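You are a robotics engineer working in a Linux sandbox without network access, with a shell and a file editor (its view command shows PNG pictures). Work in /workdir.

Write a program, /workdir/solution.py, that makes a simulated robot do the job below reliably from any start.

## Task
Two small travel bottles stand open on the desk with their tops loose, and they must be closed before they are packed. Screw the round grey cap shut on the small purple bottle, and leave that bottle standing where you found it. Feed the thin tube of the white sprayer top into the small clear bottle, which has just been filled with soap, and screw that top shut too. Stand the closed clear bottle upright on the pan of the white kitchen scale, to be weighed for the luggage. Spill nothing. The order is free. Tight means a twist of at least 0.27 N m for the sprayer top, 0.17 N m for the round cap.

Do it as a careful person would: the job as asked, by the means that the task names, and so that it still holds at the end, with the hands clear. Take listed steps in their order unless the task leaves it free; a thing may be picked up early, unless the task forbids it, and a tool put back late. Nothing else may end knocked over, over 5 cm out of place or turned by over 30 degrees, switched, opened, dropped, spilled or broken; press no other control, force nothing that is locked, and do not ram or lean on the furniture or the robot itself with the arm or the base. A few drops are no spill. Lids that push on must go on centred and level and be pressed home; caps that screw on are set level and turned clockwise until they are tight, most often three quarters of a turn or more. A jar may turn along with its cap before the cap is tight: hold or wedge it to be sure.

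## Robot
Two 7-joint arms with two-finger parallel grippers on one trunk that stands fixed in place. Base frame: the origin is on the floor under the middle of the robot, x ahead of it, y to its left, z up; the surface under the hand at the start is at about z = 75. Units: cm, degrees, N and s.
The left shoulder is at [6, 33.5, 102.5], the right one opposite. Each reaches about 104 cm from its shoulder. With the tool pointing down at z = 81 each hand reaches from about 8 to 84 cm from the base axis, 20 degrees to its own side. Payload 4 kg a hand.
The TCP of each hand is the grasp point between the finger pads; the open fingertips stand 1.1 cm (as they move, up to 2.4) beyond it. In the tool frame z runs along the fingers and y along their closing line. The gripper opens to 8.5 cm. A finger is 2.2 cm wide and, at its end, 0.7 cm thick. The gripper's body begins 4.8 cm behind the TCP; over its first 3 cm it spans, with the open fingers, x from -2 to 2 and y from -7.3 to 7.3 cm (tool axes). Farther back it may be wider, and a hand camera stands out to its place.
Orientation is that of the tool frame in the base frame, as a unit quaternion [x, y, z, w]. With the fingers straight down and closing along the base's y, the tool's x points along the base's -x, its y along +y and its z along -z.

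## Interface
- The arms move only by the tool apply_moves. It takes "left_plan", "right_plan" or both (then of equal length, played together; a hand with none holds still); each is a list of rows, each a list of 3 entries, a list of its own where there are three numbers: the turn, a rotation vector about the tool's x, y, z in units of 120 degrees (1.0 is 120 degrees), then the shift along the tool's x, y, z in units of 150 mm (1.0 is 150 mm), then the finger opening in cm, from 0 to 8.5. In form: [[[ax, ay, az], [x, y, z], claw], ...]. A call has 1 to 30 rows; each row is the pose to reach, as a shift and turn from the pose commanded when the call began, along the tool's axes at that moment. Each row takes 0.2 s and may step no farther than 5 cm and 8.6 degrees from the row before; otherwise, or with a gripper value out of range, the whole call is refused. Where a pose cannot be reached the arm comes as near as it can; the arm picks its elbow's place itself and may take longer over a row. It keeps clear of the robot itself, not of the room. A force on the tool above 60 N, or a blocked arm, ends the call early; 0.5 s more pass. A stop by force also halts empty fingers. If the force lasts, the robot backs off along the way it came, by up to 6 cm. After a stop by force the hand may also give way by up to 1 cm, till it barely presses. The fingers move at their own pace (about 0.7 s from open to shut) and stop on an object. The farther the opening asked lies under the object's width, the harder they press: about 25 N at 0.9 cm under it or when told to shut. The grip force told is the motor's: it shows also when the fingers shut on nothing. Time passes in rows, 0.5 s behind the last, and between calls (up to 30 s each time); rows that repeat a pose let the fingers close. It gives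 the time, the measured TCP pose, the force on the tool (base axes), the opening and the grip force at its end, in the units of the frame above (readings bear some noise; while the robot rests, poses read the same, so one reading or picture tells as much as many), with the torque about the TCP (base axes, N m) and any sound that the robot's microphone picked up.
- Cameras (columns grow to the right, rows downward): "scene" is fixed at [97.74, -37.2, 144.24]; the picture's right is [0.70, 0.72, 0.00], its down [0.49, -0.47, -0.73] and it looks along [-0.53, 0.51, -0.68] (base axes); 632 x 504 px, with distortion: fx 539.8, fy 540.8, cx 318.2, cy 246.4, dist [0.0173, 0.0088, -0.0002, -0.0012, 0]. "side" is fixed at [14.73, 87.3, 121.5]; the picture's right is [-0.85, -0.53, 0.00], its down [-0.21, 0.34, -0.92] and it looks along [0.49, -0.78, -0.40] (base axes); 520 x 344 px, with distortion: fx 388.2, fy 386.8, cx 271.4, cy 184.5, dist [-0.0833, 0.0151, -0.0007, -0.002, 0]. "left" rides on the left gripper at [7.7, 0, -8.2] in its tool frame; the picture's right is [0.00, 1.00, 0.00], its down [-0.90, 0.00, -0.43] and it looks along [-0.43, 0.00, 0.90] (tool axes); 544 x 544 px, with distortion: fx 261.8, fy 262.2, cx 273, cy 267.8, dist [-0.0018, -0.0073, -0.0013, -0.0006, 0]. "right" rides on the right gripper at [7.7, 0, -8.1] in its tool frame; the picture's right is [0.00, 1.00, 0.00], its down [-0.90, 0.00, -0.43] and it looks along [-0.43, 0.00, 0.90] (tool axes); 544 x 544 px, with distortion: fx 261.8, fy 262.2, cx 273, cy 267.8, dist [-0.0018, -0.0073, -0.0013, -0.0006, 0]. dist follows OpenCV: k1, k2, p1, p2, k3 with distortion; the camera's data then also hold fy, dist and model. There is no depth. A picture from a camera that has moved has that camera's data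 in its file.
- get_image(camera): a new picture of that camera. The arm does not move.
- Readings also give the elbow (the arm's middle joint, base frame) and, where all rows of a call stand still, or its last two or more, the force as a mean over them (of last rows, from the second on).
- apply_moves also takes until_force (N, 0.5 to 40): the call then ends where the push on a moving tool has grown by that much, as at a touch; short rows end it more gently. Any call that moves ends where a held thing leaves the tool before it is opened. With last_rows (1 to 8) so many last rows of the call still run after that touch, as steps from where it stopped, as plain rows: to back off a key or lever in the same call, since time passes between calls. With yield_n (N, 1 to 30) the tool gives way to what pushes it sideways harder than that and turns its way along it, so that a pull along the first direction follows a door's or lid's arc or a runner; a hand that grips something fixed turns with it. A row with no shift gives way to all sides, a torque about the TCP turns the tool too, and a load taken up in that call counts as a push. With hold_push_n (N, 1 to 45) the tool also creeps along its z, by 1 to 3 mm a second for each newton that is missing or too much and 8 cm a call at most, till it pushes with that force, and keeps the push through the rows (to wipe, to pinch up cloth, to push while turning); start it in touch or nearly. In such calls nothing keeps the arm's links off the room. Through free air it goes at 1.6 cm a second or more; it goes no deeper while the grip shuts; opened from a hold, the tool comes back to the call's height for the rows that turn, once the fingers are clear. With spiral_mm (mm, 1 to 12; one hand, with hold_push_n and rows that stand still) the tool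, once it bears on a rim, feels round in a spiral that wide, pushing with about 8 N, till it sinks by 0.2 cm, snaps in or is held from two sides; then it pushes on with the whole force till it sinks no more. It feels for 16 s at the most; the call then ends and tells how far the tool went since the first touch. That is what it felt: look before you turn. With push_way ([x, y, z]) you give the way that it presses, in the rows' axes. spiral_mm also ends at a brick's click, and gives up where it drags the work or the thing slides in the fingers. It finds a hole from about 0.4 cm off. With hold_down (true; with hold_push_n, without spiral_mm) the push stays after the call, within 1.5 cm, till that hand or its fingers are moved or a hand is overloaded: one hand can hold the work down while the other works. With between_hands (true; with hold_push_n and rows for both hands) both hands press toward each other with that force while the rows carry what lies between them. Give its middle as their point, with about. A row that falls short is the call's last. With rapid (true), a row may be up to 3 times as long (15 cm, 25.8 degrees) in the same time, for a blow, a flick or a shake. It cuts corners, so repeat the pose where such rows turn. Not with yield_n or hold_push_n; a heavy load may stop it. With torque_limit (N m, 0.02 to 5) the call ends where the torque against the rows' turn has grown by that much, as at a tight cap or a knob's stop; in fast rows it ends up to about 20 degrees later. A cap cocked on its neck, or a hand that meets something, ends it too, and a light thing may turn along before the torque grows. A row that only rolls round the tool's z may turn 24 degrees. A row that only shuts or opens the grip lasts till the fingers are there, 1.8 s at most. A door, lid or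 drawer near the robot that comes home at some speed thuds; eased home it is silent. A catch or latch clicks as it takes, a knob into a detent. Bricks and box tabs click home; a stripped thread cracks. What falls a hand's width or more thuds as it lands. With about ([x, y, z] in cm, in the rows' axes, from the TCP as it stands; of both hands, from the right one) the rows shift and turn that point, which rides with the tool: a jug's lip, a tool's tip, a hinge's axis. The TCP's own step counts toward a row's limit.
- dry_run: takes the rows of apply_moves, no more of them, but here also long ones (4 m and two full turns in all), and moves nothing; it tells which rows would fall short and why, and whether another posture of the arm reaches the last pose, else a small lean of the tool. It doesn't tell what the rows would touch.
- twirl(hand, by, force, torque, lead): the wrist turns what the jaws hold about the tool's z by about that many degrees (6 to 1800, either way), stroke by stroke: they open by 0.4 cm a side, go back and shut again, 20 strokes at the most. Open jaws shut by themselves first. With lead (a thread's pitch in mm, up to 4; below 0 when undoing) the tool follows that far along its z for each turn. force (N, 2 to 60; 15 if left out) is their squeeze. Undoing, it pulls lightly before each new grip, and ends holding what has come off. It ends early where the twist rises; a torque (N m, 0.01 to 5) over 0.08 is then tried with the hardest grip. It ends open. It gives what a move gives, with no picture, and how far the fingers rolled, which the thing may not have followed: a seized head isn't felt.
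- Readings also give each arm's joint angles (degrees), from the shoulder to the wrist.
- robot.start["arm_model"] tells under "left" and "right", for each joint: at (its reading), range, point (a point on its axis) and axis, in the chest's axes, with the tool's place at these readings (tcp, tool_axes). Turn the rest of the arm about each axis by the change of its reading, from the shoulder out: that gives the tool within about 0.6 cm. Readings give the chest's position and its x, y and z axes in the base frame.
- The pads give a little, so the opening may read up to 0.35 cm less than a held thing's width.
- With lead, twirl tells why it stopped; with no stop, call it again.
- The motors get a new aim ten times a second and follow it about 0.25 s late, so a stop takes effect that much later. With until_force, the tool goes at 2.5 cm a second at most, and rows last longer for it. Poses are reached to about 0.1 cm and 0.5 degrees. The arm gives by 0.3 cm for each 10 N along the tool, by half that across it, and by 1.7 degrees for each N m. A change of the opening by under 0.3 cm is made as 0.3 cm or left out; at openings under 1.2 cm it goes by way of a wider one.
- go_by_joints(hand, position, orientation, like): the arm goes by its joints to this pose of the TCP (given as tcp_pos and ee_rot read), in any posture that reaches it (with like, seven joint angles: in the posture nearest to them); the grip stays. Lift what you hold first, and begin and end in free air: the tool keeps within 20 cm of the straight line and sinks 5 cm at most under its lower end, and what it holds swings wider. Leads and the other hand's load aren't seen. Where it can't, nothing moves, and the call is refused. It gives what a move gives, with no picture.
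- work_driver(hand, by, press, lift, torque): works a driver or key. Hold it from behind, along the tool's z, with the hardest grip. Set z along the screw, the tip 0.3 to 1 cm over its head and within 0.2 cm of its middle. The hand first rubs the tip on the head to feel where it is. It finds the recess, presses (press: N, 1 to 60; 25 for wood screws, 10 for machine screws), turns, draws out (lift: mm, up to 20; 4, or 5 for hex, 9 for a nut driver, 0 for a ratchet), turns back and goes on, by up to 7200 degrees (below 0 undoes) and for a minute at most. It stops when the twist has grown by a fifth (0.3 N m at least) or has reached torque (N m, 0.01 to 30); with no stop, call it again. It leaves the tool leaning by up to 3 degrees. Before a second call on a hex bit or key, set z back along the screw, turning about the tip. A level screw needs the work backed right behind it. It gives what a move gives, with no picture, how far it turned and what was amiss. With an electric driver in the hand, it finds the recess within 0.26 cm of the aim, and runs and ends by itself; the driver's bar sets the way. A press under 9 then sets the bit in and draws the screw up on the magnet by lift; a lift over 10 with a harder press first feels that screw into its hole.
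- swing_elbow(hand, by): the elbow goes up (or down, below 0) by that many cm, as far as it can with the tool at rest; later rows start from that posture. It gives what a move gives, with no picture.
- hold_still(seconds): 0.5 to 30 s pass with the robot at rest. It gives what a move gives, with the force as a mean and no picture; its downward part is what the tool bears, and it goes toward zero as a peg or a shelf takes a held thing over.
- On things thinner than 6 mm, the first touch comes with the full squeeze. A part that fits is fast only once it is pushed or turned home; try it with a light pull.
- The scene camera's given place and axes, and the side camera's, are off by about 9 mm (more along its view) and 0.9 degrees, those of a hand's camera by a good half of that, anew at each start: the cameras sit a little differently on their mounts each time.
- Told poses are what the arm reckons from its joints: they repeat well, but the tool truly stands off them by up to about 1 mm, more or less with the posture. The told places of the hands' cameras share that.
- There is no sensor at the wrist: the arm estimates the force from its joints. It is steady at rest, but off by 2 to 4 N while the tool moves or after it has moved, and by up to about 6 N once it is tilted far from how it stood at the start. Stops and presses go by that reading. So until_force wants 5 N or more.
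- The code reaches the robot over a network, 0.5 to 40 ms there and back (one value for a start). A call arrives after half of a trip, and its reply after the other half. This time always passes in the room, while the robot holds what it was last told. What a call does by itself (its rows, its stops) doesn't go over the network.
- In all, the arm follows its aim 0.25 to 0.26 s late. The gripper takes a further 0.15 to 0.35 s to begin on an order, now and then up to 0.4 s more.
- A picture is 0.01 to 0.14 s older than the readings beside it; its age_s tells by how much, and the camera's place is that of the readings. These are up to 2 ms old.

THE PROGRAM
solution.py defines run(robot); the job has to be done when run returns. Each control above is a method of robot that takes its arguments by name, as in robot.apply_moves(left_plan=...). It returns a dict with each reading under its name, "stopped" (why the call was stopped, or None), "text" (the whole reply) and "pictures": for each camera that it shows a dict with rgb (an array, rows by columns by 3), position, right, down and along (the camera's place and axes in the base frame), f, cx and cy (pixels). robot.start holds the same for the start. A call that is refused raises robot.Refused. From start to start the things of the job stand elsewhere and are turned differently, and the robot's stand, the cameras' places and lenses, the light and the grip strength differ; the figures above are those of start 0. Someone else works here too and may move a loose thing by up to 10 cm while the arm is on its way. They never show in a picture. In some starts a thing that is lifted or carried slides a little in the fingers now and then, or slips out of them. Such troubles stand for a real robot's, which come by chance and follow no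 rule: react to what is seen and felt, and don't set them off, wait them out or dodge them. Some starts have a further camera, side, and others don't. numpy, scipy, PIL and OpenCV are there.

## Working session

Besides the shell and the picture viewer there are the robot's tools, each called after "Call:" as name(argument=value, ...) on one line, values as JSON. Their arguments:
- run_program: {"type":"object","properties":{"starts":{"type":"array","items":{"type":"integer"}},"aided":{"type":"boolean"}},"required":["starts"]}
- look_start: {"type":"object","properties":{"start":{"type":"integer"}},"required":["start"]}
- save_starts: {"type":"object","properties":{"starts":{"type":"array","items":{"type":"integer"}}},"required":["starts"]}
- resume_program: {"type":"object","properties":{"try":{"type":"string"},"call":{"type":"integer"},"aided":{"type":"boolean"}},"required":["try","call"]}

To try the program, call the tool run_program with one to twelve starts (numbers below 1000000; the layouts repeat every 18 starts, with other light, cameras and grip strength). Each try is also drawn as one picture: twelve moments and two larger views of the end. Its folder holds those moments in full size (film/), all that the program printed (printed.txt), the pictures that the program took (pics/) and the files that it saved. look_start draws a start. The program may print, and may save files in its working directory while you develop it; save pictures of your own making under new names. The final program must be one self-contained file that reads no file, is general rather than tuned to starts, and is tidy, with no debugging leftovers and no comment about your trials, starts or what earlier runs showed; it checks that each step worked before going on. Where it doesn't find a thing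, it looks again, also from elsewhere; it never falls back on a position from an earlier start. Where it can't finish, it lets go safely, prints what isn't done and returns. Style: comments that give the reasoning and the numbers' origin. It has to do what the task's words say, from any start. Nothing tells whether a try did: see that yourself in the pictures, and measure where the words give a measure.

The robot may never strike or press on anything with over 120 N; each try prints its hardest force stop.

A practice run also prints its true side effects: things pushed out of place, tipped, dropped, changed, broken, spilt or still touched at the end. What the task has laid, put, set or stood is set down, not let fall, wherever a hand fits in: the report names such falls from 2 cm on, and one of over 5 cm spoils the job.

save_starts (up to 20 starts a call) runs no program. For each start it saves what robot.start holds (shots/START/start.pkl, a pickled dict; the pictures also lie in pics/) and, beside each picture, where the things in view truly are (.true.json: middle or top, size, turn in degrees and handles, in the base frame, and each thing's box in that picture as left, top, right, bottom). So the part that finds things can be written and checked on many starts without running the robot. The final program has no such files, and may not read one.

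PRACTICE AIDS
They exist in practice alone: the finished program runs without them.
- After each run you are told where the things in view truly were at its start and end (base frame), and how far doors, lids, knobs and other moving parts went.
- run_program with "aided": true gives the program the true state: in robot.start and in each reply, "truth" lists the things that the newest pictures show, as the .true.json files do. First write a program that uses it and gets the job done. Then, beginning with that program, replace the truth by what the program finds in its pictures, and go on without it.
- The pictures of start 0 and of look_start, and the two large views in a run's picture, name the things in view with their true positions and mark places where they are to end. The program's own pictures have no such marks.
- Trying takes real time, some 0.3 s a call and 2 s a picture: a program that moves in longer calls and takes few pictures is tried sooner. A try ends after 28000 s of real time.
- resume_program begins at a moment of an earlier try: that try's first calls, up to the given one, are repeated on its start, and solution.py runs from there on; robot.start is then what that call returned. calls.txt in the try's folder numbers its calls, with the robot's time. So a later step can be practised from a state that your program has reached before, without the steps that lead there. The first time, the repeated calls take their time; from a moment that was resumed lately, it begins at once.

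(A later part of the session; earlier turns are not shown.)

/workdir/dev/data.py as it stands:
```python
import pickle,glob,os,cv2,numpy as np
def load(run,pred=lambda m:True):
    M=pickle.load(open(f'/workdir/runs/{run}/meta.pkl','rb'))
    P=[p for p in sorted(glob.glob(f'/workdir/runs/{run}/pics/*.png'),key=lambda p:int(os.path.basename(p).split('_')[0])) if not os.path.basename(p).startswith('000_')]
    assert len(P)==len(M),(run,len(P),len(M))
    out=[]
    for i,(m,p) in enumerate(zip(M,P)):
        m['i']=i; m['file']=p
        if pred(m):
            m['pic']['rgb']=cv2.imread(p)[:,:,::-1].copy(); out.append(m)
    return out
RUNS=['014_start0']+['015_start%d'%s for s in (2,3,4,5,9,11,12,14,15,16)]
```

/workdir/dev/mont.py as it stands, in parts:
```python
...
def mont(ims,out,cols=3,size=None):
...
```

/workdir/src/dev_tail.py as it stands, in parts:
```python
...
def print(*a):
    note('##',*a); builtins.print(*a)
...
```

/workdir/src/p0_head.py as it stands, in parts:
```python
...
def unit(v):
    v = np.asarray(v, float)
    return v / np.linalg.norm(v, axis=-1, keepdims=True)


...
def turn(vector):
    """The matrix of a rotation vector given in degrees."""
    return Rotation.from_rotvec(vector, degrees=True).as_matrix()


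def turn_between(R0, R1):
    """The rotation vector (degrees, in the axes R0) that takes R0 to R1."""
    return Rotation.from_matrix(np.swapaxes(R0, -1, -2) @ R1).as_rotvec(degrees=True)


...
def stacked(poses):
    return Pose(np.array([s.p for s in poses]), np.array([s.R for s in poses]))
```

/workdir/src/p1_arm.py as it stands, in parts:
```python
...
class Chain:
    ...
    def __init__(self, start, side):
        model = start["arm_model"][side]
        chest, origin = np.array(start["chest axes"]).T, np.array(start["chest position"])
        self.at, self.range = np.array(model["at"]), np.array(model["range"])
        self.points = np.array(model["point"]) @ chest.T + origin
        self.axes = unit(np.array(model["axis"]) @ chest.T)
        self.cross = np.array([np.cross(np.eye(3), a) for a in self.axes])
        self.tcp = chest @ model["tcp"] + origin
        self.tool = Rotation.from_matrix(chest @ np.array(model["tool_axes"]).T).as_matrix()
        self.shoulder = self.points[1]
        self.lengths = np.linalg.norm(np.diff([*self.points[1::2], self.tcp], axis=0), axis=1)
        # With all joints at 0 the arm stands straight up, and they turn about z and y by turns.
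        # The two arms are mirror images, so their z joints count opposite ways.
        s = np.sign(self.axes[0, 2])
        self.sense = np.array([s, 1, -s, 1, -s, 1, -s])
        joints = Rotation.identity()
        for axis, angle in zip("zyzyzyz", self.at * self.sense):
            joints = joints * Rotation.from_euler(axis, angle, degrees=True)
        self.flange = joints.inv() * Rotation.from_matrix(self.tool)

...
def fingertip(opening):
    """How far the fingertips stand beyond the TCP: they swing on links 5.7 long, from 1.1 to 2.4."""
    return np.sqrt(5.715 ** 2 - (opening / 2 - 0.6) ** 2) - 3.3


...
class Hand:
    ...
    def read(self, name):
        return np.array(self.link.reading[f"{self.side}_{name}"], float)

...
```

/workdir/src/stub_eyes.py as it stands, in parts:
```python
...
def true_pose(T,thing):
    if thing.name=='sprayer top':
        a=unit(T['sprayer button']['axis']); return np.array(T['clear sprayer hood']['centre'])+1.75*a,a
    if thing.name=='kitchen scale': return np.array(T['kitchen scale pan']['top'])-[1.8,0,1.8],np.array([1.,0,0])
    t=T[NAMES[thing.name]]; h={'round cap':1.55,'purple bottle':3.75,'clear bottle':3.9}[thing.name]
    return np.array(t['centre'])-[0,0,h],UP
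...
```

```bash
cd /workdir && cat runs/017_start3/log.txt | cut -c1-300
```

```text
start p [56.08, -15.92, 84.64] yaw 70 tilt -0.2 0.1 q [18 41 -1 85  0 54 51] o 3.57 F [ 1. -0.  1.] Tz 0.06 | rel 140.0 bot 167.0 [56.0, -15.9, 78.9] 0 | t: 167.8
twirl p [55.98, -15.9, 84.64] yaw -10 tilt -0.4 0.3 q [ 27  41  14  86 -12  55 -20] o 3.6 F [0. 1. 2.] Tz -0.07 | rel 60.0 bot 167.0 [56.0, -15.9, 78.9] 0 | t: 175.4 fingers rolled: 80.0 strokes: 2
 back p [55.99, -15.92, 84.63] yaw 70 tilt -0.1 -0.1 q [14 41 -8 85  6 54 46] o 3.6 F [ 2.  0. -0.] Tz 0.01 | rel 60.0 bot 167.0 [56.0, -15.9, 78.9] 0 | t: 177.8
twirl p [55.93, -15.86, 84.59] yaw -10 tilt -0.2 0.2 q [ 24  41  10  86  -8  54 -22] o 3.6 F [ 0.  0. -0.] Tz -0.02 | rel -21.0 bot 167.0 [56.0, -15.9, 78.9] 0 | t: 185.4 fingers rolled: 80.0 strokes: 2
 back p [55.97, -15.85, 84.63] yaw 70 tilt -0.2 0.0 q [ 12  42 -12  85   9  54  44] o 3.6 F [ 0. -0.  1.] Tz -0.09 | rel -21.0 bot 167.0 [56.0, -15.9, 78.9] 0 | t: 187.7
twirl p [55.97, -15.88, 84.57] yaw -10 tilt -0.2 0.4 q [ 23  41   8  86  -7  54 -23] o 3.6 F [-1. -0.  1.] Tz -0.08 | rel -100.0 bot 167.0 [56.0, -15.9, 78.9] 0 | t: 195.0 fingers rolled: 80.0 strokes: 2
 back p [55.97, -15.92, 84.6] yaw 70 tilt -0.0 0.3 q [ 10  42 -14  85  11  54  42] o 3.6 F [ 0. -0.  0.] Tz -0.06 | rel -100.0 bot 167.0 [56.0, -15.9, 78.9] 0 | t: 197.4
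twirl p [55.94, -15.89, 84.54] yaw -10 tilt 0.0 0.2 q [ 23  41   7  86  -6  53 -24] o 3.6 F [ 0. -0.  1.] Tz 0.01 | rel -180.0 bot 167.0 [56.0, -15.9, 78.9] 0 | t: 204.6 fingers rolled: 80.0 strokes: 2
 back p [56.04, -15.91, 84.51] yaw 70 tilt -0.1 0.1 q [ 10  42 -14  85  12  54  42] o 3.6 F [1. 1. 0.] Tz 0.01 | rel -180.0 bot 167.0 [56.0, -15.9, 78.9] 0 | t: 207.0
twirl p [55.95, -15.9, 84.45] yaw -10 tilt -0.2 0.4 q [ 22  41   7  86  -6  53 -24] o 3.6 F [0. 0. 1.] Tz -0.19 | rel 100.0 bot 167.0 [56.0, -15.9, 78.9] 0 | t: 214.2 fingers rolled: 80.0 strokes: 2
 back p [56.02, -15.97, 84.47] yaw 70 tilt -0.0 0.3 q [ -8  52 -51  84  43  64  19] o 3.6 F [0. 0. 1.] Tz -0.13 | rel 100.0 bot 167.0 [56.0, -15.9, 78.9] 0 | t: 215.8
twirl p [55.93, -15.89, 84.4] yaw -10 tilt -0.1 0.2 q [  8  43 -19  85  15  54 -41] o 3.71 F [ 0. -0. -0.] Tz 0.22 | rel 20.0 bot 167.0 [56.0, -15.9, 78.9] 0 | t: 223.4 fingers rolled: 80.0 strokes: 2
 back p [55.96, -15.89, 84.36] yaw 70 tilt -0.2 0.0 q [ -8  52 -51  84  43  64  19] o 3.71 F [0. 0. 1.] Tz 0.04 | rel 20.0 bot 167.0 [56.0, -15.9, 78.9] 0 | t: 225.3
twirl p [55.99, -15.94, 84.32] yaw 57 tilt -0.1 0.1 q [ -6  50 -45  85  38  61  10] o 3.71 F [-1. -0.  2.] Tz 0.14 | rel -36.0 bot 168.0 [56.0, -15.9, 78.9] 0 | t: 239.6 fingers rolled: 42.0 strokes: 2 stopped: the twist at the wrist rose to the torque asked for
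 back p [55.91, -15.7, 84.37] yaw 100 tilt 0.1 0.2 q [-10  54 -56  85  47  66  45] o 3.71 F [-1.  3.  1.] Tz -0.19 | rel -36.0 bot 168.0 [56.0, -16.0, 78.9] 1 | t: 240.8
twirl p [55.9, -15.71, 84.41] yaw 94 tilt 0.6 -0.4 q [ -9  53 -54  85  46  65  40] o 3.64 F [-1.  0.  1.] Tz -0.23 | rel -40.0 bot 169.0 [56.0, -15.9, 78.9] 0 | t: 252.7 fingers rolled: 2.0 strokes: 2 stopped: the twist at the wrist rose to the torque asked for
 back p [55.9, -15.71, 84.42] yaw 96 tilt 0.5 -0.3 q [ -9  53 -54  85  46  65  42] o 3.64 F [-1.  1.  0.] Tz -0.16 | rel -40.0 bot 169.0 [56.0, -15.9, 78.9] 0 | t: 253.4
twirl p [55.92, -15.81, 84.42] yaw 92 tilt 0.2 -0.2 q [ -8  53 -53  85  45  65  40] o 3.64 F [-0.  1.  1.] Tz -0.05 | rel -40.0 bot 172.0 [55.9, -16.0, 78.9] 0 | t: 265.2 fingers rolled: 2.0 strokes: 2 stopped: the twist at the wrist rose to the torque asked for
 back p [55.92, -15.81, 84.43] yaw 94 tilt 0.2 -0.2 q [ -9  53 -53  85  45  65  42] o 3.64 F [1. 0. 1.] Tz -0.08 | rel -40.0 bot 172.0 [55.9, -16.0, 78.9] 0 | t: 266.0
{'stopped': 'the twist at the wrist rose to the torque asked for', 't': 278.6, 'fingers rolled': 2.0, 'strokes': 2}
end p [55.92, -15.81, 84.43] yaw 94 tilt 0.2 -0.2 q [ -9  53 -53  85  45  65  42] o 3.64 F [1. 0. 1.] Tz -0.08 | rel -40.0 bot 172.0 [56.0, -16.0, 78.9] 0 | t: 266.0
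```

```bash
cd /workdir && python -c "
import sys; sys.path.insert(0,'dev')
from data import *; from mont import mont
M=load('015_start2',lambda m:m['i'] in(1,10))
ims=[]
for m in M:
    im=m['pic']['rgb'][280:544,0:400,::-1]; im=(255*(im/255.)**0.5).astype(np.uint8)
    ims.append(cv2.resize(im,None,fx=2,fy=2,interpolation=cv2.INTER_CUBIC))
mont(ims,'/tmp/a.png',2)
"
```

```text
(no output)
```

View /tmp/a.png

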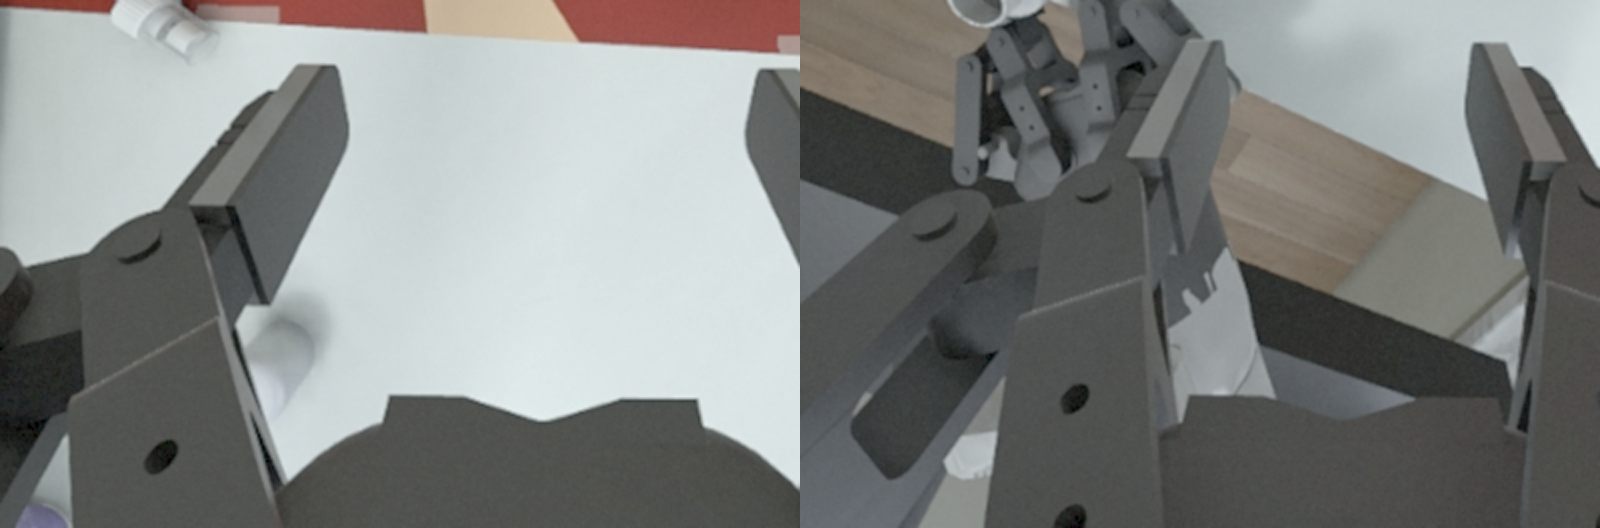

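```bash
cd /workdir && cat > src/p3a_core.py <<'E'
# ------------------------------------------------------------------------------------------------
# Outlines and pictures
# ------------------------------------------------------------------------------------------------
# An outline is an array with a row for each sample: a point (3), the edge's direction there (3),
# a radius, and the normal (3) of a face that must be turned to the camera for the edge to show,
# or zeros. With a radius the edge is the silhouette of a rod that runs through the point.

def line(a, b, count, radius=0.0):
    a, b = np.array(a, float), np.array(b, float)
    parts = (np.arange(count)[:, None] + 0.5) / count
    return np.hstack([a + parts * (b - a), np.tile([*unit(b - a), radius, 0, 0, 0], (count, 1))])


def wall(radius, low, high, count):
    """Both sides of a cylinder round the z axis."""
    return np.vstack([line((0, 0, low), (0, 0, high), count, r) for r in (radius, -radius)])


def ring(radius, height, count, part=0, rounding=0.0):
    """A circle round the z axis: all of it (part 0), or its near (1) or far (-1) side."""
    a = (np.arange(count) + 0.5) * 2 * np.pi / count
    out = np.column_stack([np.cos(a), np.sin(a), 0 * a])
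    return np.hstack([(radius - rounding) * out + (height - rounding) * UP, np.cross(UP, out),
                      np.full((count, 1), rounding), part * out])


def moved(outline, R, by):
    return np.hstack([outline[:, :3] @ R.T + by, outline[:, 3:6] @ R.T, outline[:, 6:7], outline[:, 7:] @ R.T])


def sample(image, u, v):
    """The image's values at many places; nothing outside it."""
    return np.concatenate([cv2.remap(image, u[i:i + 30000], v[i:i + 30000], cv2.INTER_LINEAR)
                           for i in range(0, len(u), 30000)])


def blurred(image, sigma):
    return cv2.GaussianBlur(image, (0, 0), sigma)


class View:
    """A picture of a hand's camera, freed of distortion."""

    def __init__(self, picture, tool, opening):
        self.focal, self.centre = np.array([picture["f"], picture["fy"]]), np.array([picture["cx"], picture["cy"]])
        lens = np.vstack([np.column_stack([np.diag(self.focal), self.centre]), UP])
        self.rgb = cv2.undistort(np.asarray(picture["rgb"]), lens, np.asarray(picture["dist"], float))
        self.told = self.camera = Pose(np.array(picture["position"], float), Rotation.from_matrix(
            np.column_stack([picture[axis] for axis in ("right", "down", "along")])).as_matrix())
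        self.tool, self.opening = tool, opening
        self.free = np.zeros(self.rgb.shape[:2], np.float32)
        self.free[6:-6, 6:-6] = 1
        self.fields = {}

    def edges(self, sigma):
        """Per pixel the edge's strength as a vector at twice its angle, and whether the view is free.

        Taking away a wider blur drops the soft shadows; dividing by the neighbourhood makes the
        faint edge of a grey cap on the desk count about as much as a bold one.
        """
        if sigma not in self.fields:
            image = np.sqrt(self.rgb.astype(np.float32) + 8) @ np.float32([[1, 1, 1], [1, -1, 1], [1, 0, -2]])
            image = blurred(image, sigma) - blurred(image, 3 * sigma)
            gx, gy = (cv2.Sobel(image, -1, *way, scale=sigma / 8) for way in ((1, 0), (0, 1)))
            grain = np.median((gx * gx + gy * gy)[self.free > 0][::7], axis=0) + np.float32(P['floor'])**2
            xx, yy, xy = ((a * b) @ (1 / grain) for a, b in ((gx, gx), (gy, gy), (gx, gy)))
            around = blurred(xx + yy, P['around'] * sigma) + P['base']
            gain = self.free / np.sqrt(around * (xx + yy + P['base2']))
            self.fields[sigma] = np.dstack([(xx - yy) * gain, 2 * xy * gain, self.free]).astype(np.float32)
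        return self.fields[sigma]

    def trace(self, outline, poses):
        """Where the outline falls for each of the poses: column, row, the edge's direction, and if it shows."""
        R = (self.camera.R.T @ poses.R).astype(np.float32)
        origin = ((poses.p - self.camera.p) @ self.camera.R).astype(np.float32)
        outline = outline.astype(np.float32)
        (x, y, z), (a, b, c), (k, l, m) = (np.moveaxis(R @ outline[:, i:i + 3].T, -2, 0) for i in (0, 3, 7))
        x, y, z = x + origin[:, :1], y + origin[:, 1:2], z + origin[:, 2:]
        n = np.array([y * c - z * b, z * a - x * c, x * b - y * a])     # across both the ray and the edge
        radius = outline[:, 6]
        reach = radius / np.sqrt(np.maximum((n * n).sum(0) - radius ** 2, 1e-2))
        x, y, z = x + reach * n[0], y + reach * n[1], z + reach * n[2]
        shows = (z > 1) & (x * k + y * l + z * m <= 0)
        z = np.maximum(z, 1)
        x, y = x / z, y / z
        u, v = (np.float32(f) * w + np.float32(middle) for f, w, middle in zip(self.focal, (x, y), self.centre))
        return u, v, a - x * c, b - y * c, shows

    def match(self, outline, poses, sigma):
        """For each pose and sample: how well the picture has that edge there, and how much it counts."""
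        u, v, du, dv, shows = self.trace(outline, poses)
        field = sample(self.edges(sigma), u, v)
        fit = ((dv * dv - du * du) * field[..., 0] - 2 * du * dv * field[..., 1]) / (du * du + dv * dv + 1e-9)
        return fit * shows, field[..., 2] * shows
P=dict(floor=[0.06,0.02,0.03],around=2.5,base=12,base2=12)
E
cat > dev/see.py <<'E'
import sys; sys.path.insert(0,'/workdir/dev')
from data import *; from mont import mont
import time
for f in ('p0_head','p1_arm','p2_things','p3a_core'): exec(open(f'/workdir/src/{f}.py').read())
exec(open('/workdir/src/stub_eyes.py').read().split('class Eyes')[0])
def mview(m):
    r=m['read']; h=m['cam']
    v=View(m['pic'],Pose(np.array(r[h+'_tcp_pos']),Rotation.from_quat(r[h+'_ee_rot']).as_matrix()),r[h+'_opening']); v.m=m
    return v
def draw(v,outs,box=None,zoom=4,gamma=0.7,size=None):
    """outs: list of (outline,pose,colour)"""
    tr=[(v.trace(o,stacked([p])),c) for o,p,c in outs]
    if box is None:
        u=np.concatenate([t[0][0][t[4][0]] for t,_ in tr]); w=np.concatenate([t[1][0][t[4][0]] for t,_ in tr])
        if not len(u): u=w=np.array([272.])
        c=np.array([(u.min()+u.max())/2,(w.min()+w.max())/2]); h=max(np.ptp(u),np.ptp(w))/2*1.15+8
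        box=(c[0]-h,c[1]-h,2*h,2*h)
    if size: zoom=size/box[2]
    A=np.array([[zoom,0,-box[0]*zoom],[0,zoom,-box[1]*zoom]])
    im=(255*(v.rgb[:,:,::-1]/255.)**gamma).astype(np.uint8)
    im=cv2.warpAffine(im,A,(int(round(box[2]*zoom)),int(round(box[3]*zoom))),flags=cv2.INTER_CUBIC)
    for (u,w,du,dv,s),c in tr:
        for x,y,a,b in zip(u[0][s[0]],w[0][s[0]],du[0][s[0]],dv[0][s[0]]):
            p=A@[x,y,1]; d=unit([a,b])*2
            if np.abs(p).max()<1e4: cv2.line(im,tuple(((p-d)*16).astype(int)),tuple(((p+d)*16).astype(int)),c,1,cv2.LINE_AA,4)
    return im
E
cat > dev/c1.py <<'E'
exec(open('/workdir/dev/see.py').read())
from scipy.optimize import minimize
def pads(o,g):
    h,t=o/2+g['gap'],fingertip(o)+g['tip']; r=g['round']; w=g['w']; th=g['th']; L=g['len']
    out=[]
    for s in (1,-1):
        out+=[line((w-r,s*(h+.12),t-r),(w-r,s*(h+th-.1),t-r),5,s*r),line((-0.5,s*h,t),(0.5,s*h,t),5),
              line((-w,s*h,t-3.4),(-w,s*h,t-0.7),8),line((w,s*(h+th),t-1.1),(w,s*(h+th),t-0.5),3),
              line((-w,s*(h+.1),t-L),(-w,s*(h+.4),t-L),2)]
    return np.vstack(out)
G=dict(gap=0,tip=0,round=0.5,w=1.1,th=0.75,len=3.75)
def mounted(v,x):
    x=np.r_[x,0,0,0][:6]
    v.camera=Pose(v.told.p+v.tool.R@x[:3],v.told.R@turn(x[3:]))
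def tscore(vs,X,sig,g=G):
    s=0
    for v in vs:
        v.camera=v.told
        f,c=v.match(pads(v.opening,g),Pose(v.tool.p-X@v.tool.R.T,v.tool.R[None]),sig); s=s+f.mean(1)
    return s/len(vs)
def grid(n): a=np.linspace(-1,1,n); return np.stack(np.meshgrid(a,a,a),-1).reshape(-1,3)
def tcal(vs,g=G):
    x=np.zeros(3)
    for sp,n,sig in((1.4,19,2.0),(0.3,11,1.0),(0.08,9,1.0)):
        X=x+sp*grid(n); s=tscore(vs,X,sig,g); x=X[s.argmax()]
    return x,s.max()
if __name__=='__main__':
    ims=[]
    for run in RUNS:
        M=load(run,lambda m:m['tag']=='survey' and m['i']<6)
        o=run
        for cam in('left','right'):
            vs=[mview(m) for m in M if m['cam']==cam]
            x,s=tcal(vs); o+=' %s %.2f'%(x.round(2),s)
            v=vs[1]; mounted(v,x); ims.append(draw(v,[(pads(v.opening,G)[:23],v.tool,(0,255,0))],size=400))
        print(o)
    mont(ims[:8],'/tmp/a.png',4)
E
python dev/c1.py
```

```text
014_start0 [ 0.31  0.29 -0.27] 0.74 [-0.12 -0.12  0.37] 0.67
015_start2 [-0.16  0.31  1.26] 0.61 [-0.64  0.1   0.37] 0.78
015_start3 [ 0.27  0.02 -0.08] 0.85 [-0.14 -0.06 -0.76] 0.61
015_start4 [ 0.27 -0.66  0.12] 0.81 [ 0.    0.37 -0.66] 0.77
015_start5 [-0.39  0.62  0.33] 0.93 [0.06 0.33 0.54] 0.69
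015_start9 [ 0.62  0.31 -0.7 ] 0.71 [ 0.56  0.1  -0.43] 0.72
015_start11 [-0.28  0.25  0.57] 0.78 [ 0.46  0.39 -0.06] 0.53
015_start12 [ 0.1  -0.12 -0.37] 0.82 [-0.41  0.   -0.02] 0.82
015_start14 [0.37 0.14 0.24] 0.77 [ 0.52  0.29 -0.17] 0.86
015_start15 [-0.35 -0.56  0.29] 0.85 [-0.06 -0.1  -0.14] 0.70
015_start16 [ 0.14 -0.25 -0.41] 0.73 [ 0.31  0.37 -0.31] 0.69
```

View /tmp/a.png

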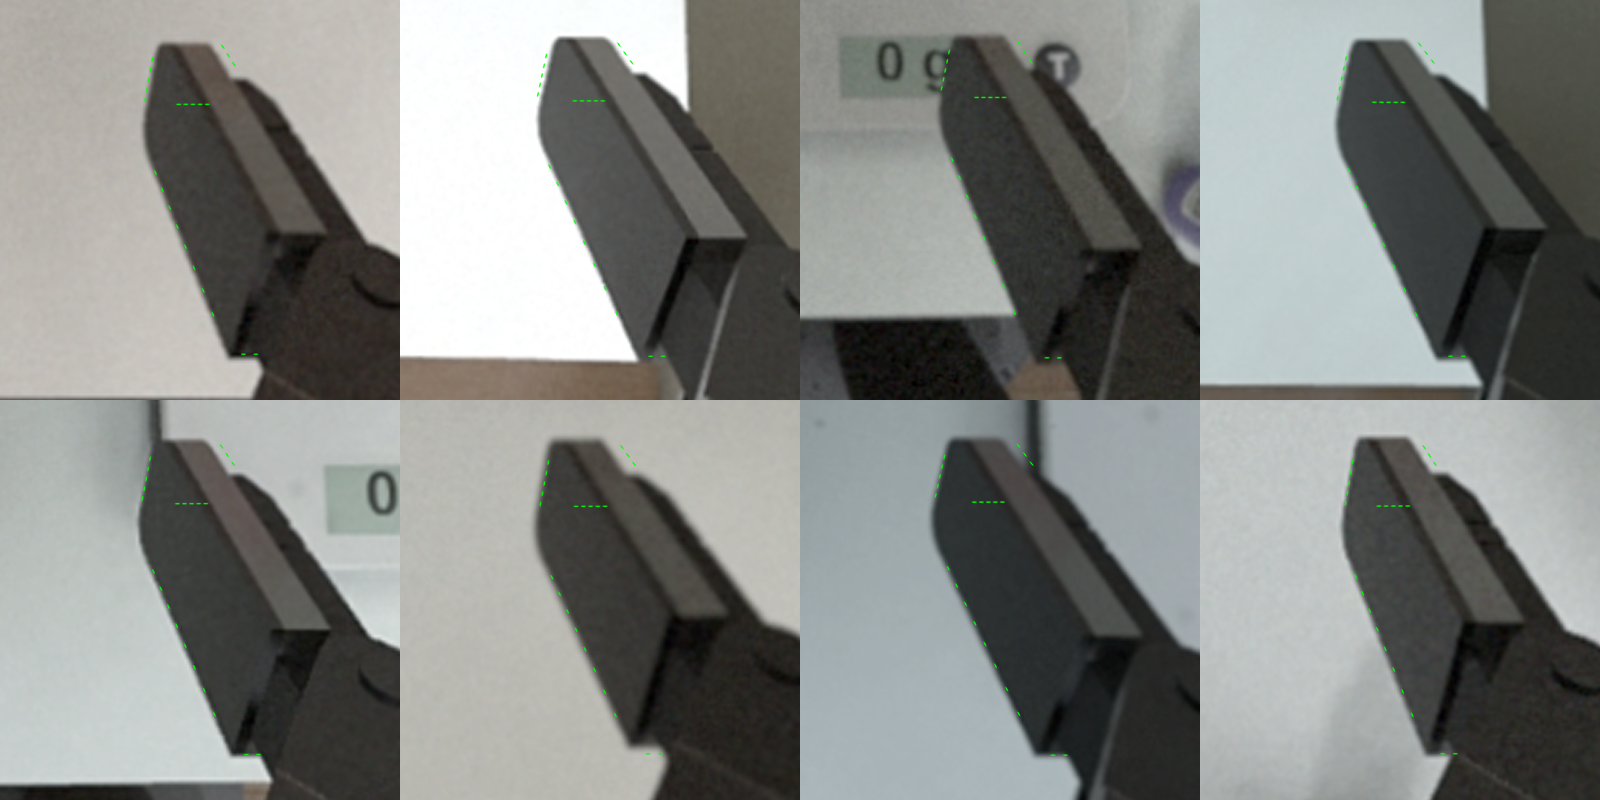

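```bash
cd /workdir && cat > dev/c2.py <<'E'
exec(open('/workdir/dev/see.py').read())
from scipy.optimize import least_squares
import itertools
sift=cv2.SIFT_create(1500,contrastThreshold=0.02); bf=cv2.BFMatcher()
def truecal(run,cam):
    vs=[]
    for m in load(run,lambda m:m['cam']==cam and m['tag']!='stroke'):
        v=mview(m)
        if any(np.linalg.norm(v.tool.p-w.tool.p)<1.5 and np.linalg.norm(turn_between(v.tool.R,w.tool.R))<5 for w in vs): continue
        g=cv2.cvtColor(v.rgb,cv2.COLOR_RGB2GRAY); g=cv2.resize(g,None,fx=1,fy=1)
        mask=np.zeros(g.shape,np.uint8); mask[8:290,8:-8]=1
        k,v.d=sift.detectAndCompute(g,mask); v.k=np.array([p.pt for p in k])-0.25
        if len(k)>10: vs.append(v)
    A=[];B=[];I=[];J=[]
    for (i,a),(j,b) in itertools.combinations(enumerate(vs),2):
        ms=[m for m,n in bf.knnMatch(a.d,b.d,k=2) if m.distance<0.8*n.distance]
        for m in ms: A.append(a.k[m.queryIdx]);B.append(b.k[m.trainIdx]);I.append(i);J.append(j)
    I,J=np.array(I),np.array(J); v=vs[0]
    A,B=(np.c_[(np.array(z)-v.centre)/v.focal,np.ones(len(z))] for z in(A,B))
    TP,TR,CP,CR=(np.array(z) for z in zip(*[(v.tool.p,v.tool.R,v.told.p,v.told.R) for v in vs]))
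    def geo(x):
        p=CP+TR@x[:3]; R=CR@turn(x[3:6])
        a=np.einsum('nij,nj->ni',R[I],A); b=np.einsum('nij,nj->ni',R[J],B)
        ta=(75-p[I,2])/a[:,2]; tb=(75-p[J,2])/b[:,2]
        Xa=p[I]+ta[:,None]*a; Xb=p[J]+tb[:,None]*b
        sc=262/np.hypot(ta,tb)
        base=p[J]-p[I]; na=np.cross(base,a); nb=np.cross(base,b)
        epi=262*(na*b).sum(1)/np.sqrt((na**2).sum(1)+(nb**2).sum(1))
        return (Xa-Xb)[:,:2]*sc[:,None],epi,Xa,ta
    x=np.zeros(6)
    for thr in(14,8,4,2,1.5):
        pl,epi,X,ta=geo(x); keep=np.abs(epi)<thr
        flat=(np.linalg.norm(pl,axis=1)<thr)&(ta>0)&(ta<60)&(X[:,0]<90)&(X[:,0]>60)&(np.abs(X[:,1])<30)&(thr<5)
        def res(x):
            pl,epi,_,_=geo(x); return np.r_[epi[keep&~flat],pl[flat].ravel(),x[:3]/0.5,x[3:]/0.5]
        r=least_squares(res,x,loss='cauchy',f_scale=max(0.5,thr/4)); x=r.x
    sd=np.sqrt(np.diag(np.linalg.inv(r.jac.T@r.jac)))*0.6
    print(run,cam,len(vs),keep.sum(),flat.sum(),x.round(2),sd.round(2),'%.2f'%np.median(np.abs(res(x))))
    return x
C={(r,c):truecal(r,c) for r in RUNS for c in('left','right')}
pickle.dump(C,open('/workdir/dev/truecal.pkl','wb'))
E
time python dev/c2.py
```

```text
014_start0 left 12 447 171 [ 0.41  0.14 -0.35 -0.01  0.15 -0.45] [0.04 0.03 0.03 0.06 0.05 0.04] 0.37
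014_start0 right 17 2662 1235 [-0.08 -0.11  0.43  0.14 -0.41 -0.41] [0.01 0.02 0.   0.02 0.02 0.02] 0.21
015_start2 left 12 2274 579 [-0.15  0.42  1.49 -0.19  0.23  0.78] [0.02 0.04 0.02 0.03 0.02 0.02] 0.33
015_start2 right 16 785 290 [-0.67  0.05  0.29  0.57 -0.32 -0.41] [0.01 0.02 0.01 0.03 0.03 0.02] 0.20
015_start3 left 15 3543 1040 [-0.02  0.01 -0.34  0.27  0.22 -0.17] [0.02 0.04 0.02 0.02 0.02 0.01] 0.31
015_start3 right 17 868 372 [-0.09 -0.14 -0.76  0.14  0.27  0.29] [0.02 0.02 0.01 0.03 0.03 0.03] 0.28
015_start4 left 6 124 33 [-0.07  1.6   0.1  -0.29  0.11  0.21] [0.26 0.15 0.17 0.12 0.12 0.09] 0.29
015_start4 right 8 316 199 [ 0.5   0.42 -0.71 -0.37 -0.12 -0.16] [0.04 0.06 0.06 0.05 0.06 0.04] 0.19
015_start5 left 9 443 96 [-0.35  0.47  0.24 -0.38 -0.25  0.07] [0.04 0.12 0.04 0.08 0.06 0.07] 0.21
015_start5 right 20 1225 202 [0.07 0.22 0.78 0.03 0.15 0.42] [0.01 0.   0.01 0.02 0.02 0.03] 0.38
015_start9 left 6 384 37 [ 0.89  1.43 -0.28  0.21 -0.02 -0.09] [0.1  0.06 0.05 0.09 0.07 0.08] 0.25
015_start9 right 16 1603 134 [ 0.6   0.24 -0.33 -0.19 -0.09  0.24] [0.02 0.03 0.02 0.03 0.03 0.03] 0.27
015_start11 left 12 1078 114 [-0.3   0.42  0.53 -0.2   0.13  0.03] [0.04 0.09 0.03 0.03 0.05 0.03] 0.35
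015_start11 right 17 1001 152 [ 0.47  0.3  -0.11  0.19  0.09  0.41] [0.02 0.02 0.02 0.03 0.02 0.03] 0.32
015_start12 left 13 1241 448 [ 0.08 -0.37 -0.38 -0.36  0.54  0.05] [0.02 0.03 0.02 0.03 0.03 0.03] 0.30
015_start12 right 13 1387 718 [-0.19  0.1   0.13 -0.5  -0.2   0.28] [0.01 0.02 0.01 0.02 0.02 0.02] 0.28
015_start14 left 21 9760 2894 [ 0.4   0.03  0.15 -0.07 -0.14 -0.54] [0.01 0.01 0.01 0.01 0.02 0.02] 0.34
015_start14 right 22 2879 1053 [ 0.53  0.62 -0.15  0.36 -0.32 -0.37] [0.02 0.01 0.01 0.02 0.02 0.02] 0.46
015_start15 left 6 346 27 [-0.68 -0.76  0.11  0.57 -0.23  0.23] [0.14 0.33 0.07 0.1  0.07 0.09] 0.23
015_start15 right 17 2629 147 [-0.04 -0.04 -0.07  0.32  0.28 -0.13] [0.01 0.01 0.01 0.02 0.02 0.02] 0.26
015_start16 left 10 735 173 [ 0.25 -0.4  -0.31 -0.1   0.33 -0.19] [0.03 0.02 0.03 0.05 0.04 0.05] 0.30
015_start16 right 17 2114 915 [ 0.36  0.53 -0.26 -0.15 -0.34 -0.14] [0.01 0.02 0.01 0.02 0.02 0.02] 0.30
real	0m27.626s
user	0m36.114s
sys	0m3.100s
```

```bash
cd /workdir && sed -i 's/,5,s\*r)/,5,-s*r)/' dev/c1.py && cat > dev/c3.py <<'E'
exec(open('/workdir/dev/c1.py').read().split("if __name__")[0])
C=pickle.load(open('/workdir/dev/truecal.pkl','rb'))
bad={('015_start4','left'),('015_start9','left'),('015_start15','left'),('015_start4','right'),('015_start5','left'),('015_start11','left')}
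S={}
for run in RUNS:
    M=load(run,lambda m:m['tag'].startswith(('survey','confirm')) and m['cam']!='scene')
    for cam in('left','right'):
        vs=[mview(m) for m in M if m['cam']==cam]
        seen={}
        for v in vs: seen.setdefault(round(v.opening*2),[]).append(v)
        S[run,cam]=[v for l in seen.values() for v in l[:3]]
        for v in S[run,cam]:
            v.edges(1.0); v.edges(1.6); v.rgb=v.rgb
T={}
for k,vs in S.items(): T[k]=tcal([v for v in vs if v.opening>8],dict(G,th=0.65))[0]
def sc(k,x,g,sig=1.0,vs=None):
    s=0
    for v in vs or S[k]:
        mounted(v,np.r_[x,C[k][3:]]); s+=v.match(pads(v.opening,g),stacked([v.tool]),sig)[0].mean()
    return s/len(vs or S[k])
keys=['tip','round','w','th','len']
g=dict(G,th=0.65)
for it in range(3):
    sig=1.6 if it==0 else 1.0
    for k in S: T[k]=minimize(lambda x:-sc(k,x,g,sig),T[k],method='Nelder-Mead',options=dict(initial_simplex=T[k]+np.vstack([np.zeros(3),np.eye(3)*0.06]),xatol=0.005,fatol=1e-3)).x
    for key in ['gap','round','w','th','len']:
        c=g[key]+np.linspace(-.12,.12,9); s=[np.mean([sc(k,T[k],dict(g,**{key:z}),sig) for k in S]) for z in c]; g[key]=round(float(c[np.argmax(s)]),3)
    print(g,max(s))
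D=np.array([T[k]-C[k][:3] for k in S if k not in bad]); print(np.median(D,0).round(3),D.std(0).round(3),np.mean(list(T.values()),0).round(2))
for o in(17,13,11,8):
    for key in('tip','gap'):
        c=np.linspace(-.2,.2,21); s=[np.mean([sc(k,T[k],dict(g,**{key:z}),1.0,vs) for k in S for vs in [[v for v in S[k] if round(v.opening*2)==o]] if vs]) for z in c]; print(o/2,key,c[np.argmax(s)].round(2),round(max(s),2),end=' | ')
pickle.dump({k:np.r_[T[k],C[k][3:]] for k in S},open('/workdir/dev/cal.pkl','wb'))
E
time python dev/c3.py
```

```text
{'gap': 0.0, 'tip': 0, 'round': 0.5, 'w': 1.1, 'th': 0.65, 'len': 3.75} 1.1381625
{'gap': 0.0, 'tip': 0, 'round': 0.5, 'w': 1.1, 'th': 0.65, 'len': 3.75} 0.951435
{'gap': 0.0, 'tip': 0, 'round': 0.5, 'w': 1.1, 'th': 0.65, 'len': 3.75} 0.95188296
[-0.033 -0.015 -0.037] [0.091 0.11  0.113] [ 0.09  0.09 -0.01]
8.5 tip 0.0 0.95 | 8.5 gap 0.0 0.95 | 6.5 tip 0.0 0.94 | 6.5 gap 0.0 0.94 | 5.5 tip 0.0 0.92 | 5.5 gap 0.0 0.92 | 4.0 tip 0.0 1.01 | 4.0 gap 0.0 1.01 | 
real	0m30.040s
user	0m27.798s
sys	0m2.817s
```

```bash
cd /workdir && cat >> dev/see.py <<'E'
CAL=pickle.load(open('/workdir/dev/cal.pkl','rb')) if os.path.exists('/workdir/dev/cal.pkl') else {}
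def views(run,pred,rot=True):
    out=[]
    for m in load(run,lambda m:m['cam']!='scene' and pred(m)):
        v=mview(m); x=CAL[run,m['cam']]; v.camera=Pose(v.told.p+v.tool.R@x[:3],v.told.R@turn(x[3:]*rot)); v.run=run; out.append(v)
    return out
class N:
    def __init__(s,n): s.name=n
def axes_for(a):
    x=unit(np.cross(a,UP)) if abs(a[2])<0.9 else unit(np.cross([0,1,0],a)); return np.column_stack([x,np.cross(a,x),a])
def tpose(v,name):
    p,a=true_pose(v.m['truth'],N(name)); return Pose(p,axes_for(a))
E
cat > dev/s1.py <<'E'
exec(open('/workdir/dev/see.py').read())
g=(0,255,0)
PU=np.vstack([wall(1.6,0.2,5.3,10),wall(1.08,6.4,7.5,3),ring(1.08,7.5,24),ring(1.6,5.0,24,1),ring(1.6,0.1,24,1)])
CA=np.vstack([wall(1.55,0,2.4,6),ring(1.55,0,24,1),ring(1.55,3.1,24,-1,0.7)])
CL=np.vstack([wall(1.45,0.2,5.6,10),wall(1.0,6.7,7.8,3),ring(1.0,7.8,24),ring(1.3,3.3,24),ring(1.45,0.1,24,1)])
SP=np.vstack([wall(1.22,-.7,.7,3),ring(1.22,.7,20,1),ring(1.22,-.7,20,1),wall(1.0,-3,-.7,4),ring(1.0,-3,20),wall(.35,.7,1.9,3),wall(.15,2,6.8,10)])
a=views('015_start12',lambda m:m['tag'].startswith(('confirm','cap'))); b=views('015_start3',lambda m:m['tag'].startswith(('confirm','cap','spr')))
def tg(vs,t): return [v for v in vs if v.m['tag']==t]
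L=[(tg(a,'confirm purple bottle')[-1],PU,'purple bottle'),(tg(a,'cap own')[0],PU,'purple bottle'),(tg(a,'cap holder')[1],CA,'round cap'),(tg(a,'confirm round cap')[2],CA,'round cap'),
(tg(b,'confirm clear bottle')[-1],CL,'clear bottle'),(tg(b,'sprayer own')[0],CL,'clear bottle'),(tg(b,'confirm sprayer top')[2],SP,'sprayer top'),(tg(b,'sprayer holder')[3],SP,'sprayer top')]
mont([draw(v,[(o,tpose(v,n),g)],size=420) for v,o,n in L],'/tmp/a.png',4)
E
python dev/s1.py
```

```text
(no output)
```

View /tmp/a.png

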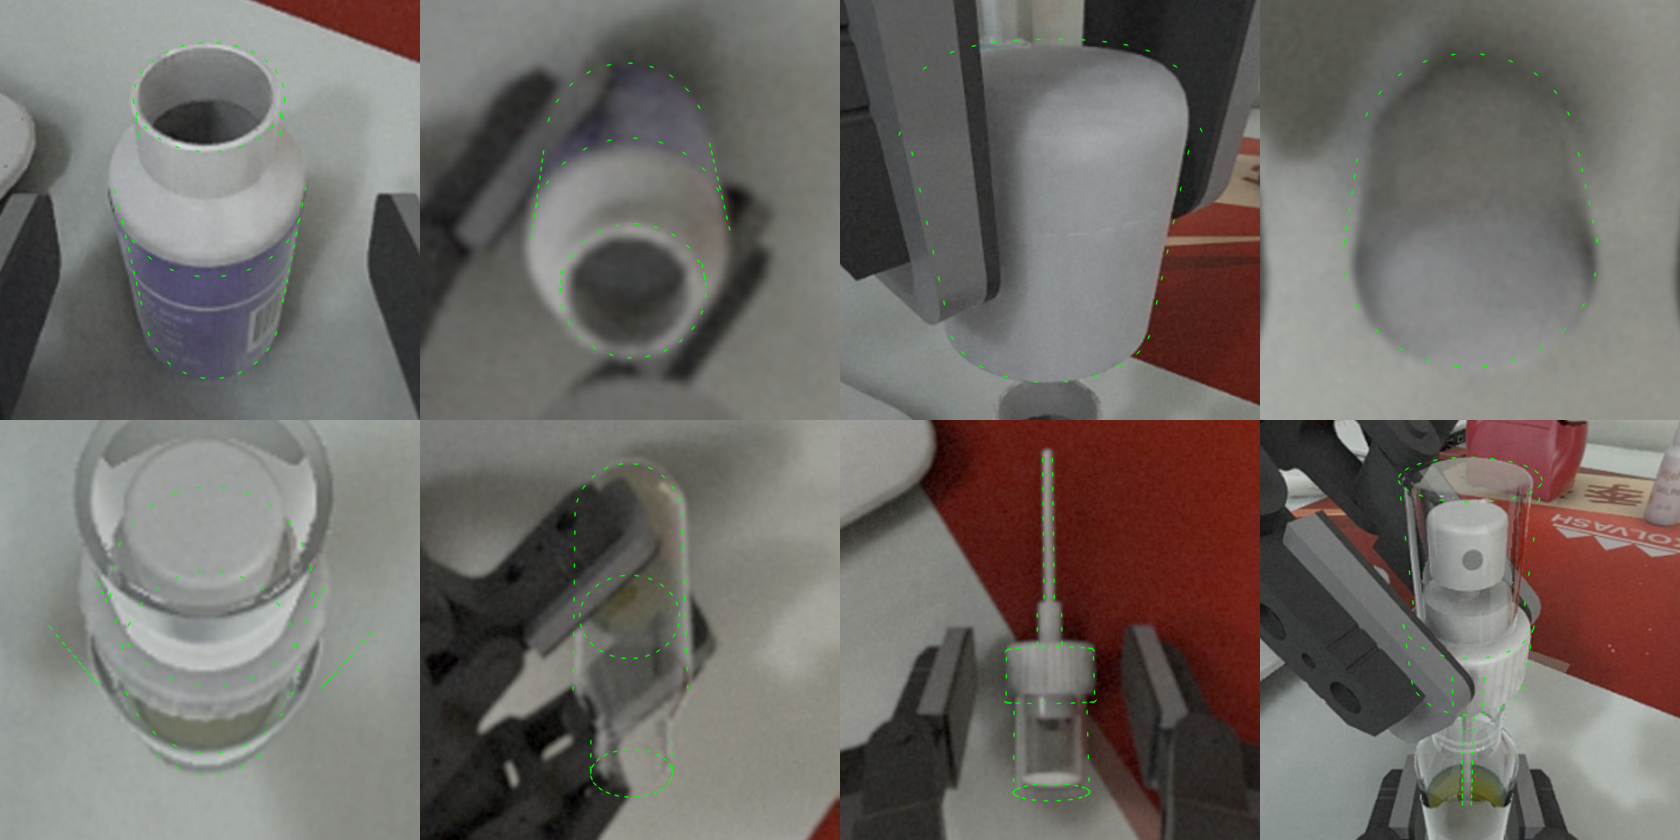

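```bash
cd /workdir && cat > dev/s2.py <<'E'
exec(open('/workdir/dev/see.py').read())
def closed(v,name):
    T=v.m['truth']; top={'purple bottle':'round cap','clear bottle':'sprayer top'}[name]
    return top in T and np.linalg.norm(np.array(T[top]['centre'])[:2]-T[NAMES[name]]['centre'][:2])<1.5
spec={'purple bottle':(('confirm purple bottle','cap holder'),(-.5,8.2)),'round cap':(('confirm round cap','cap own','cap holder'),(-.5,3.8)),
'clear bottle':(('confirm clear bottle',),(-.5,8.4)),'sprayer top':(('confirm sprayer top','sprayer own'),(-3.5,7.4))}
acc={n:0 for n in spec}; cnt={n:0 for n in spec}
rs=np.arange(0.04,1.9,0.03)
for run in RUNS:
    vs=views(run,lambda m:m['tag'].startswith(('confirm','cap','sprayer own')))
    for n,(tags,(z0,z1)) in spec.items():
        zs=np.arange(z0,z1,0.03)
        for v in vs:
            if v.m['tag'] not in tags or (n.endswith('bottle') and closed(v,n)): continue
            p=tpose(v,n); d=np.linalg.norm(p.p-v.camera.p)
            if d>21 or (v.m['tag']=='cap holder' and n=='round cap' and d>9): continue
            poses=Pose(p.p+zs[:,None]*p.R[:,2],p.R[None]); out=[]
            for o,k in((np.vstack([wall(r,0,.01,1) for r in rs]),2),(np.vstack([ring(r,0,16,1) for r in rs]),16),(np.vstack([ring(r,0,16,-1) for r in rs]),16)):
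                f,c=v.match(o,poses,1.0); f=f.reshape(len(zs),len(rs),k).sum(2); c=c.reshape(len(zs),len(rs),k).sum(2); out.append(f/(c+0.5))
            acc[n]=acc[n]+np.array(out); cnt[n]+=1
cols=[]
for n,(tags,(z0,z1)) in spec.items():
    A=acc[n]/cnt[n]; zs=np.arange(z0,z1,0.03); print(n,cnt[n])
    for j,lab in((1,'near'),(2,'far')):
        mx=cv2.dilate(A[j],np.ones((9,9))); pk=np.argwhere((A[j]==mx)&(A[j]>0.17)&(rs>0.4))
        print(' ',lab,[(round(float(rs[b]),2),round(float(zs[a]),2),round(float(A[j][a,b]),2)) for a,b in pk])
    print('  wall',[(round(float(zs[a]),1),round(float(rs[A[0][a].argmax()]),2),round(float(A[0][a].max()),1)) for a in range(17,len(zs)-10,14)])
    im=np.hstack(list(A))[::-1]; im=cv2.applyColorMap(np.clip(im*280+50,0,255).astype(np.uint8),cv2.COLORMAP_INFERNO)
    cols.append(cv2.resize(im,None,fx=2,fy=2,interpolation=cv2.INTER_NEAREST))
mont(cols,'/tmp/a.png',4)
E
time python dev/s2.py
```

```text
purple bottle 33
  near [(1.0, -0.5, 0.19), (1.63, 0.43, 0.54), (1.81, 1.81, 0.32), (0.76, 1.9, 0.27), (0.61, 1.96, 0.27), (1.69, 2.68, 0.2), (1.18, 2.89, 0.43), (1.51, 3.64, 0.5), (1.63, 3.94, 0.51), (1.63, 4.21, 0.49), (1.6, 5.5, 0.67), (1.03, 6.43, 0.36), (0.94, 7.57, 0.84)]
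  far [(1.69, 4.24, 0.2), (1.66, 5.5, 0.26), (1.09, 6.25, 0.2), (0.82, 6.64, 0.23), (0.58, 6.94, 0.31), (0.94, 7.54, 0.81)]
  wall [(0.0, 1.66, 0.6), (0.4, 1.63, 0.6), (0.9, 1.66, 0.6), (1.3, 1.63, 0.5), (1.7, 1.63, 0.5), (2.1, 1.63, 0.5), (2.5, 1.63, 0.5), (3.0, 1.63, 0.5), (3.4, 1.6, 0.5), (3.8, 1.63, 0.5), (4.2, 1.63, 0.4), (4.6, 1.57, 0.5), (5.1, 1.57, 0.6), (5.5, 1.57, 0.5), (5.9, 1.51, 0.3), (6.3, 1.42, 0.2), (6.7, 0.97, 0.2), (7.2, 0.91, 0.5), (7.6, 0.91, 0.6)]
round cap 54
  near [(1.48, 0.01, 0.33)]
  far [(1.42, 2.83, 0.37)]
  wall [(0.0, 1.51, 0.3), (0.4, 1.51, 0.4), (0.9, 1.48, 0.2), (1.3, 1.51, 0.3), (1.7, 1.51, 0.4), (2.1, 1.51, 0.5), (2.5, 1.48, 0.4), (3.0, 1.75, 0.3), (3.4, 1.3, 0.2)]
clear bottle 39
  near [(1.48, 0.46, 0.5), (1.33, 1.63, 0.33), (1.36, 2.83, 0.39), (0.49, 4.03, 0.22), (1.42, 4.9, 0.27), (1.42, 5.53, 0.36), (0.73, 6.04, 0.28), (0.76, 6.58, 0.35), (0.91, 7.03, 0.35), (0.82, 7.24, 0.34), (0.94, 7.63, 0.35), (0.94, 8.2, 0.29)]
  far [(1.51, -0.08, 0.24), (1.48, 0.19, 0.24), (1.48, 0.79, 0.26), (1.48, 1.3, 0.27), (1.3, 2.71, 0.5), (1.33, 2.98, 0.49), (1.06, 3.4, 0.44), (1.48, 3.94, 0.23), (1.48, 4.54, 0.24), (1.33, 5.8, 0.36), (1.15, 5.98, 0.35), (0.94, 6.49, 0.38), (0.94, 7.3, 0.31), (0.88, 7.57, 0.32)]
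  wall [(0.0, 1.39, 0.5), (0.4, 1.36, 0.5), (0.9, 1.36, 0.5), (1.3, 1.27, 0.5), (1.7, 1.27, 0.4), (2.1, 1.3, 0.4), (2.5, 1.3, 0.4), (3.0, 1.3, 0.4), (3.4, 1.27, 0.4), (3.8, 1.42, 0.3), (4.2, 1.33, 0.3), (4.6, 1.33, 0.3), (5.1, 1.3, 0.3), (5.5, 0.85, 0.2), (5.9, 0.94, 0.2), (6.3, 0.79, 0.3), (6.7, 0.82, 0.3), (7.2, 0.79, 0.3), (7.6, 0.82, 0.3), (8.0, 0.73, 0.2)]
sprayer top 60
  near [(0.46, -2.84, 0.29), (0.73, -2.78, 0.34), (0.67, -1.13, 0.29), (0.91, -0.47, 0.49), (1.15, 0.79, 0.43)]
  far [(0.58, -1.13, 0.21), (0.79, -0.56, 0.31), (1.06, -0.47, 0.29), (0.82, 0.97, 0.27)]
  wall [(-3.0, 1.87, 0.2), (-2.6, 0.91, 0.4), (-2.2, 0.7, 0.5), (-1.7, 0.76, 0.5), (-1.3, 0.85, 0.4), (-0.9, 0.94, 0.5), (-0.5, 1.66, 0.2), (-0.1, 1.27, 0.4), (0.4, 1.27, 0.4), (0.8, 1.39, 0.3), (1.2, 1.3, 0.3), (1.6, 0.31, 0.3), (2.0, 0.04, 0.1), (2.5, 0.04, 0.4), (2.9, 0.04, 0.4), (3.3, 0.16, 0.5), (3.7, 0.1, 0.5), (4.1, 0.1, 0.5), (4.6, 0.07, 0.5), (5.0, 0.04, 0.5), (5.4, 0.1, 0.5), (5.8, 0.13, 0.5), (6.2, 0.13, 0.5), (6.7, 0.13, 0.5), (7.1, 1.36, 0.1)]
real	0m10.629s
user	0m10.960s
sys	0m0.788s
```

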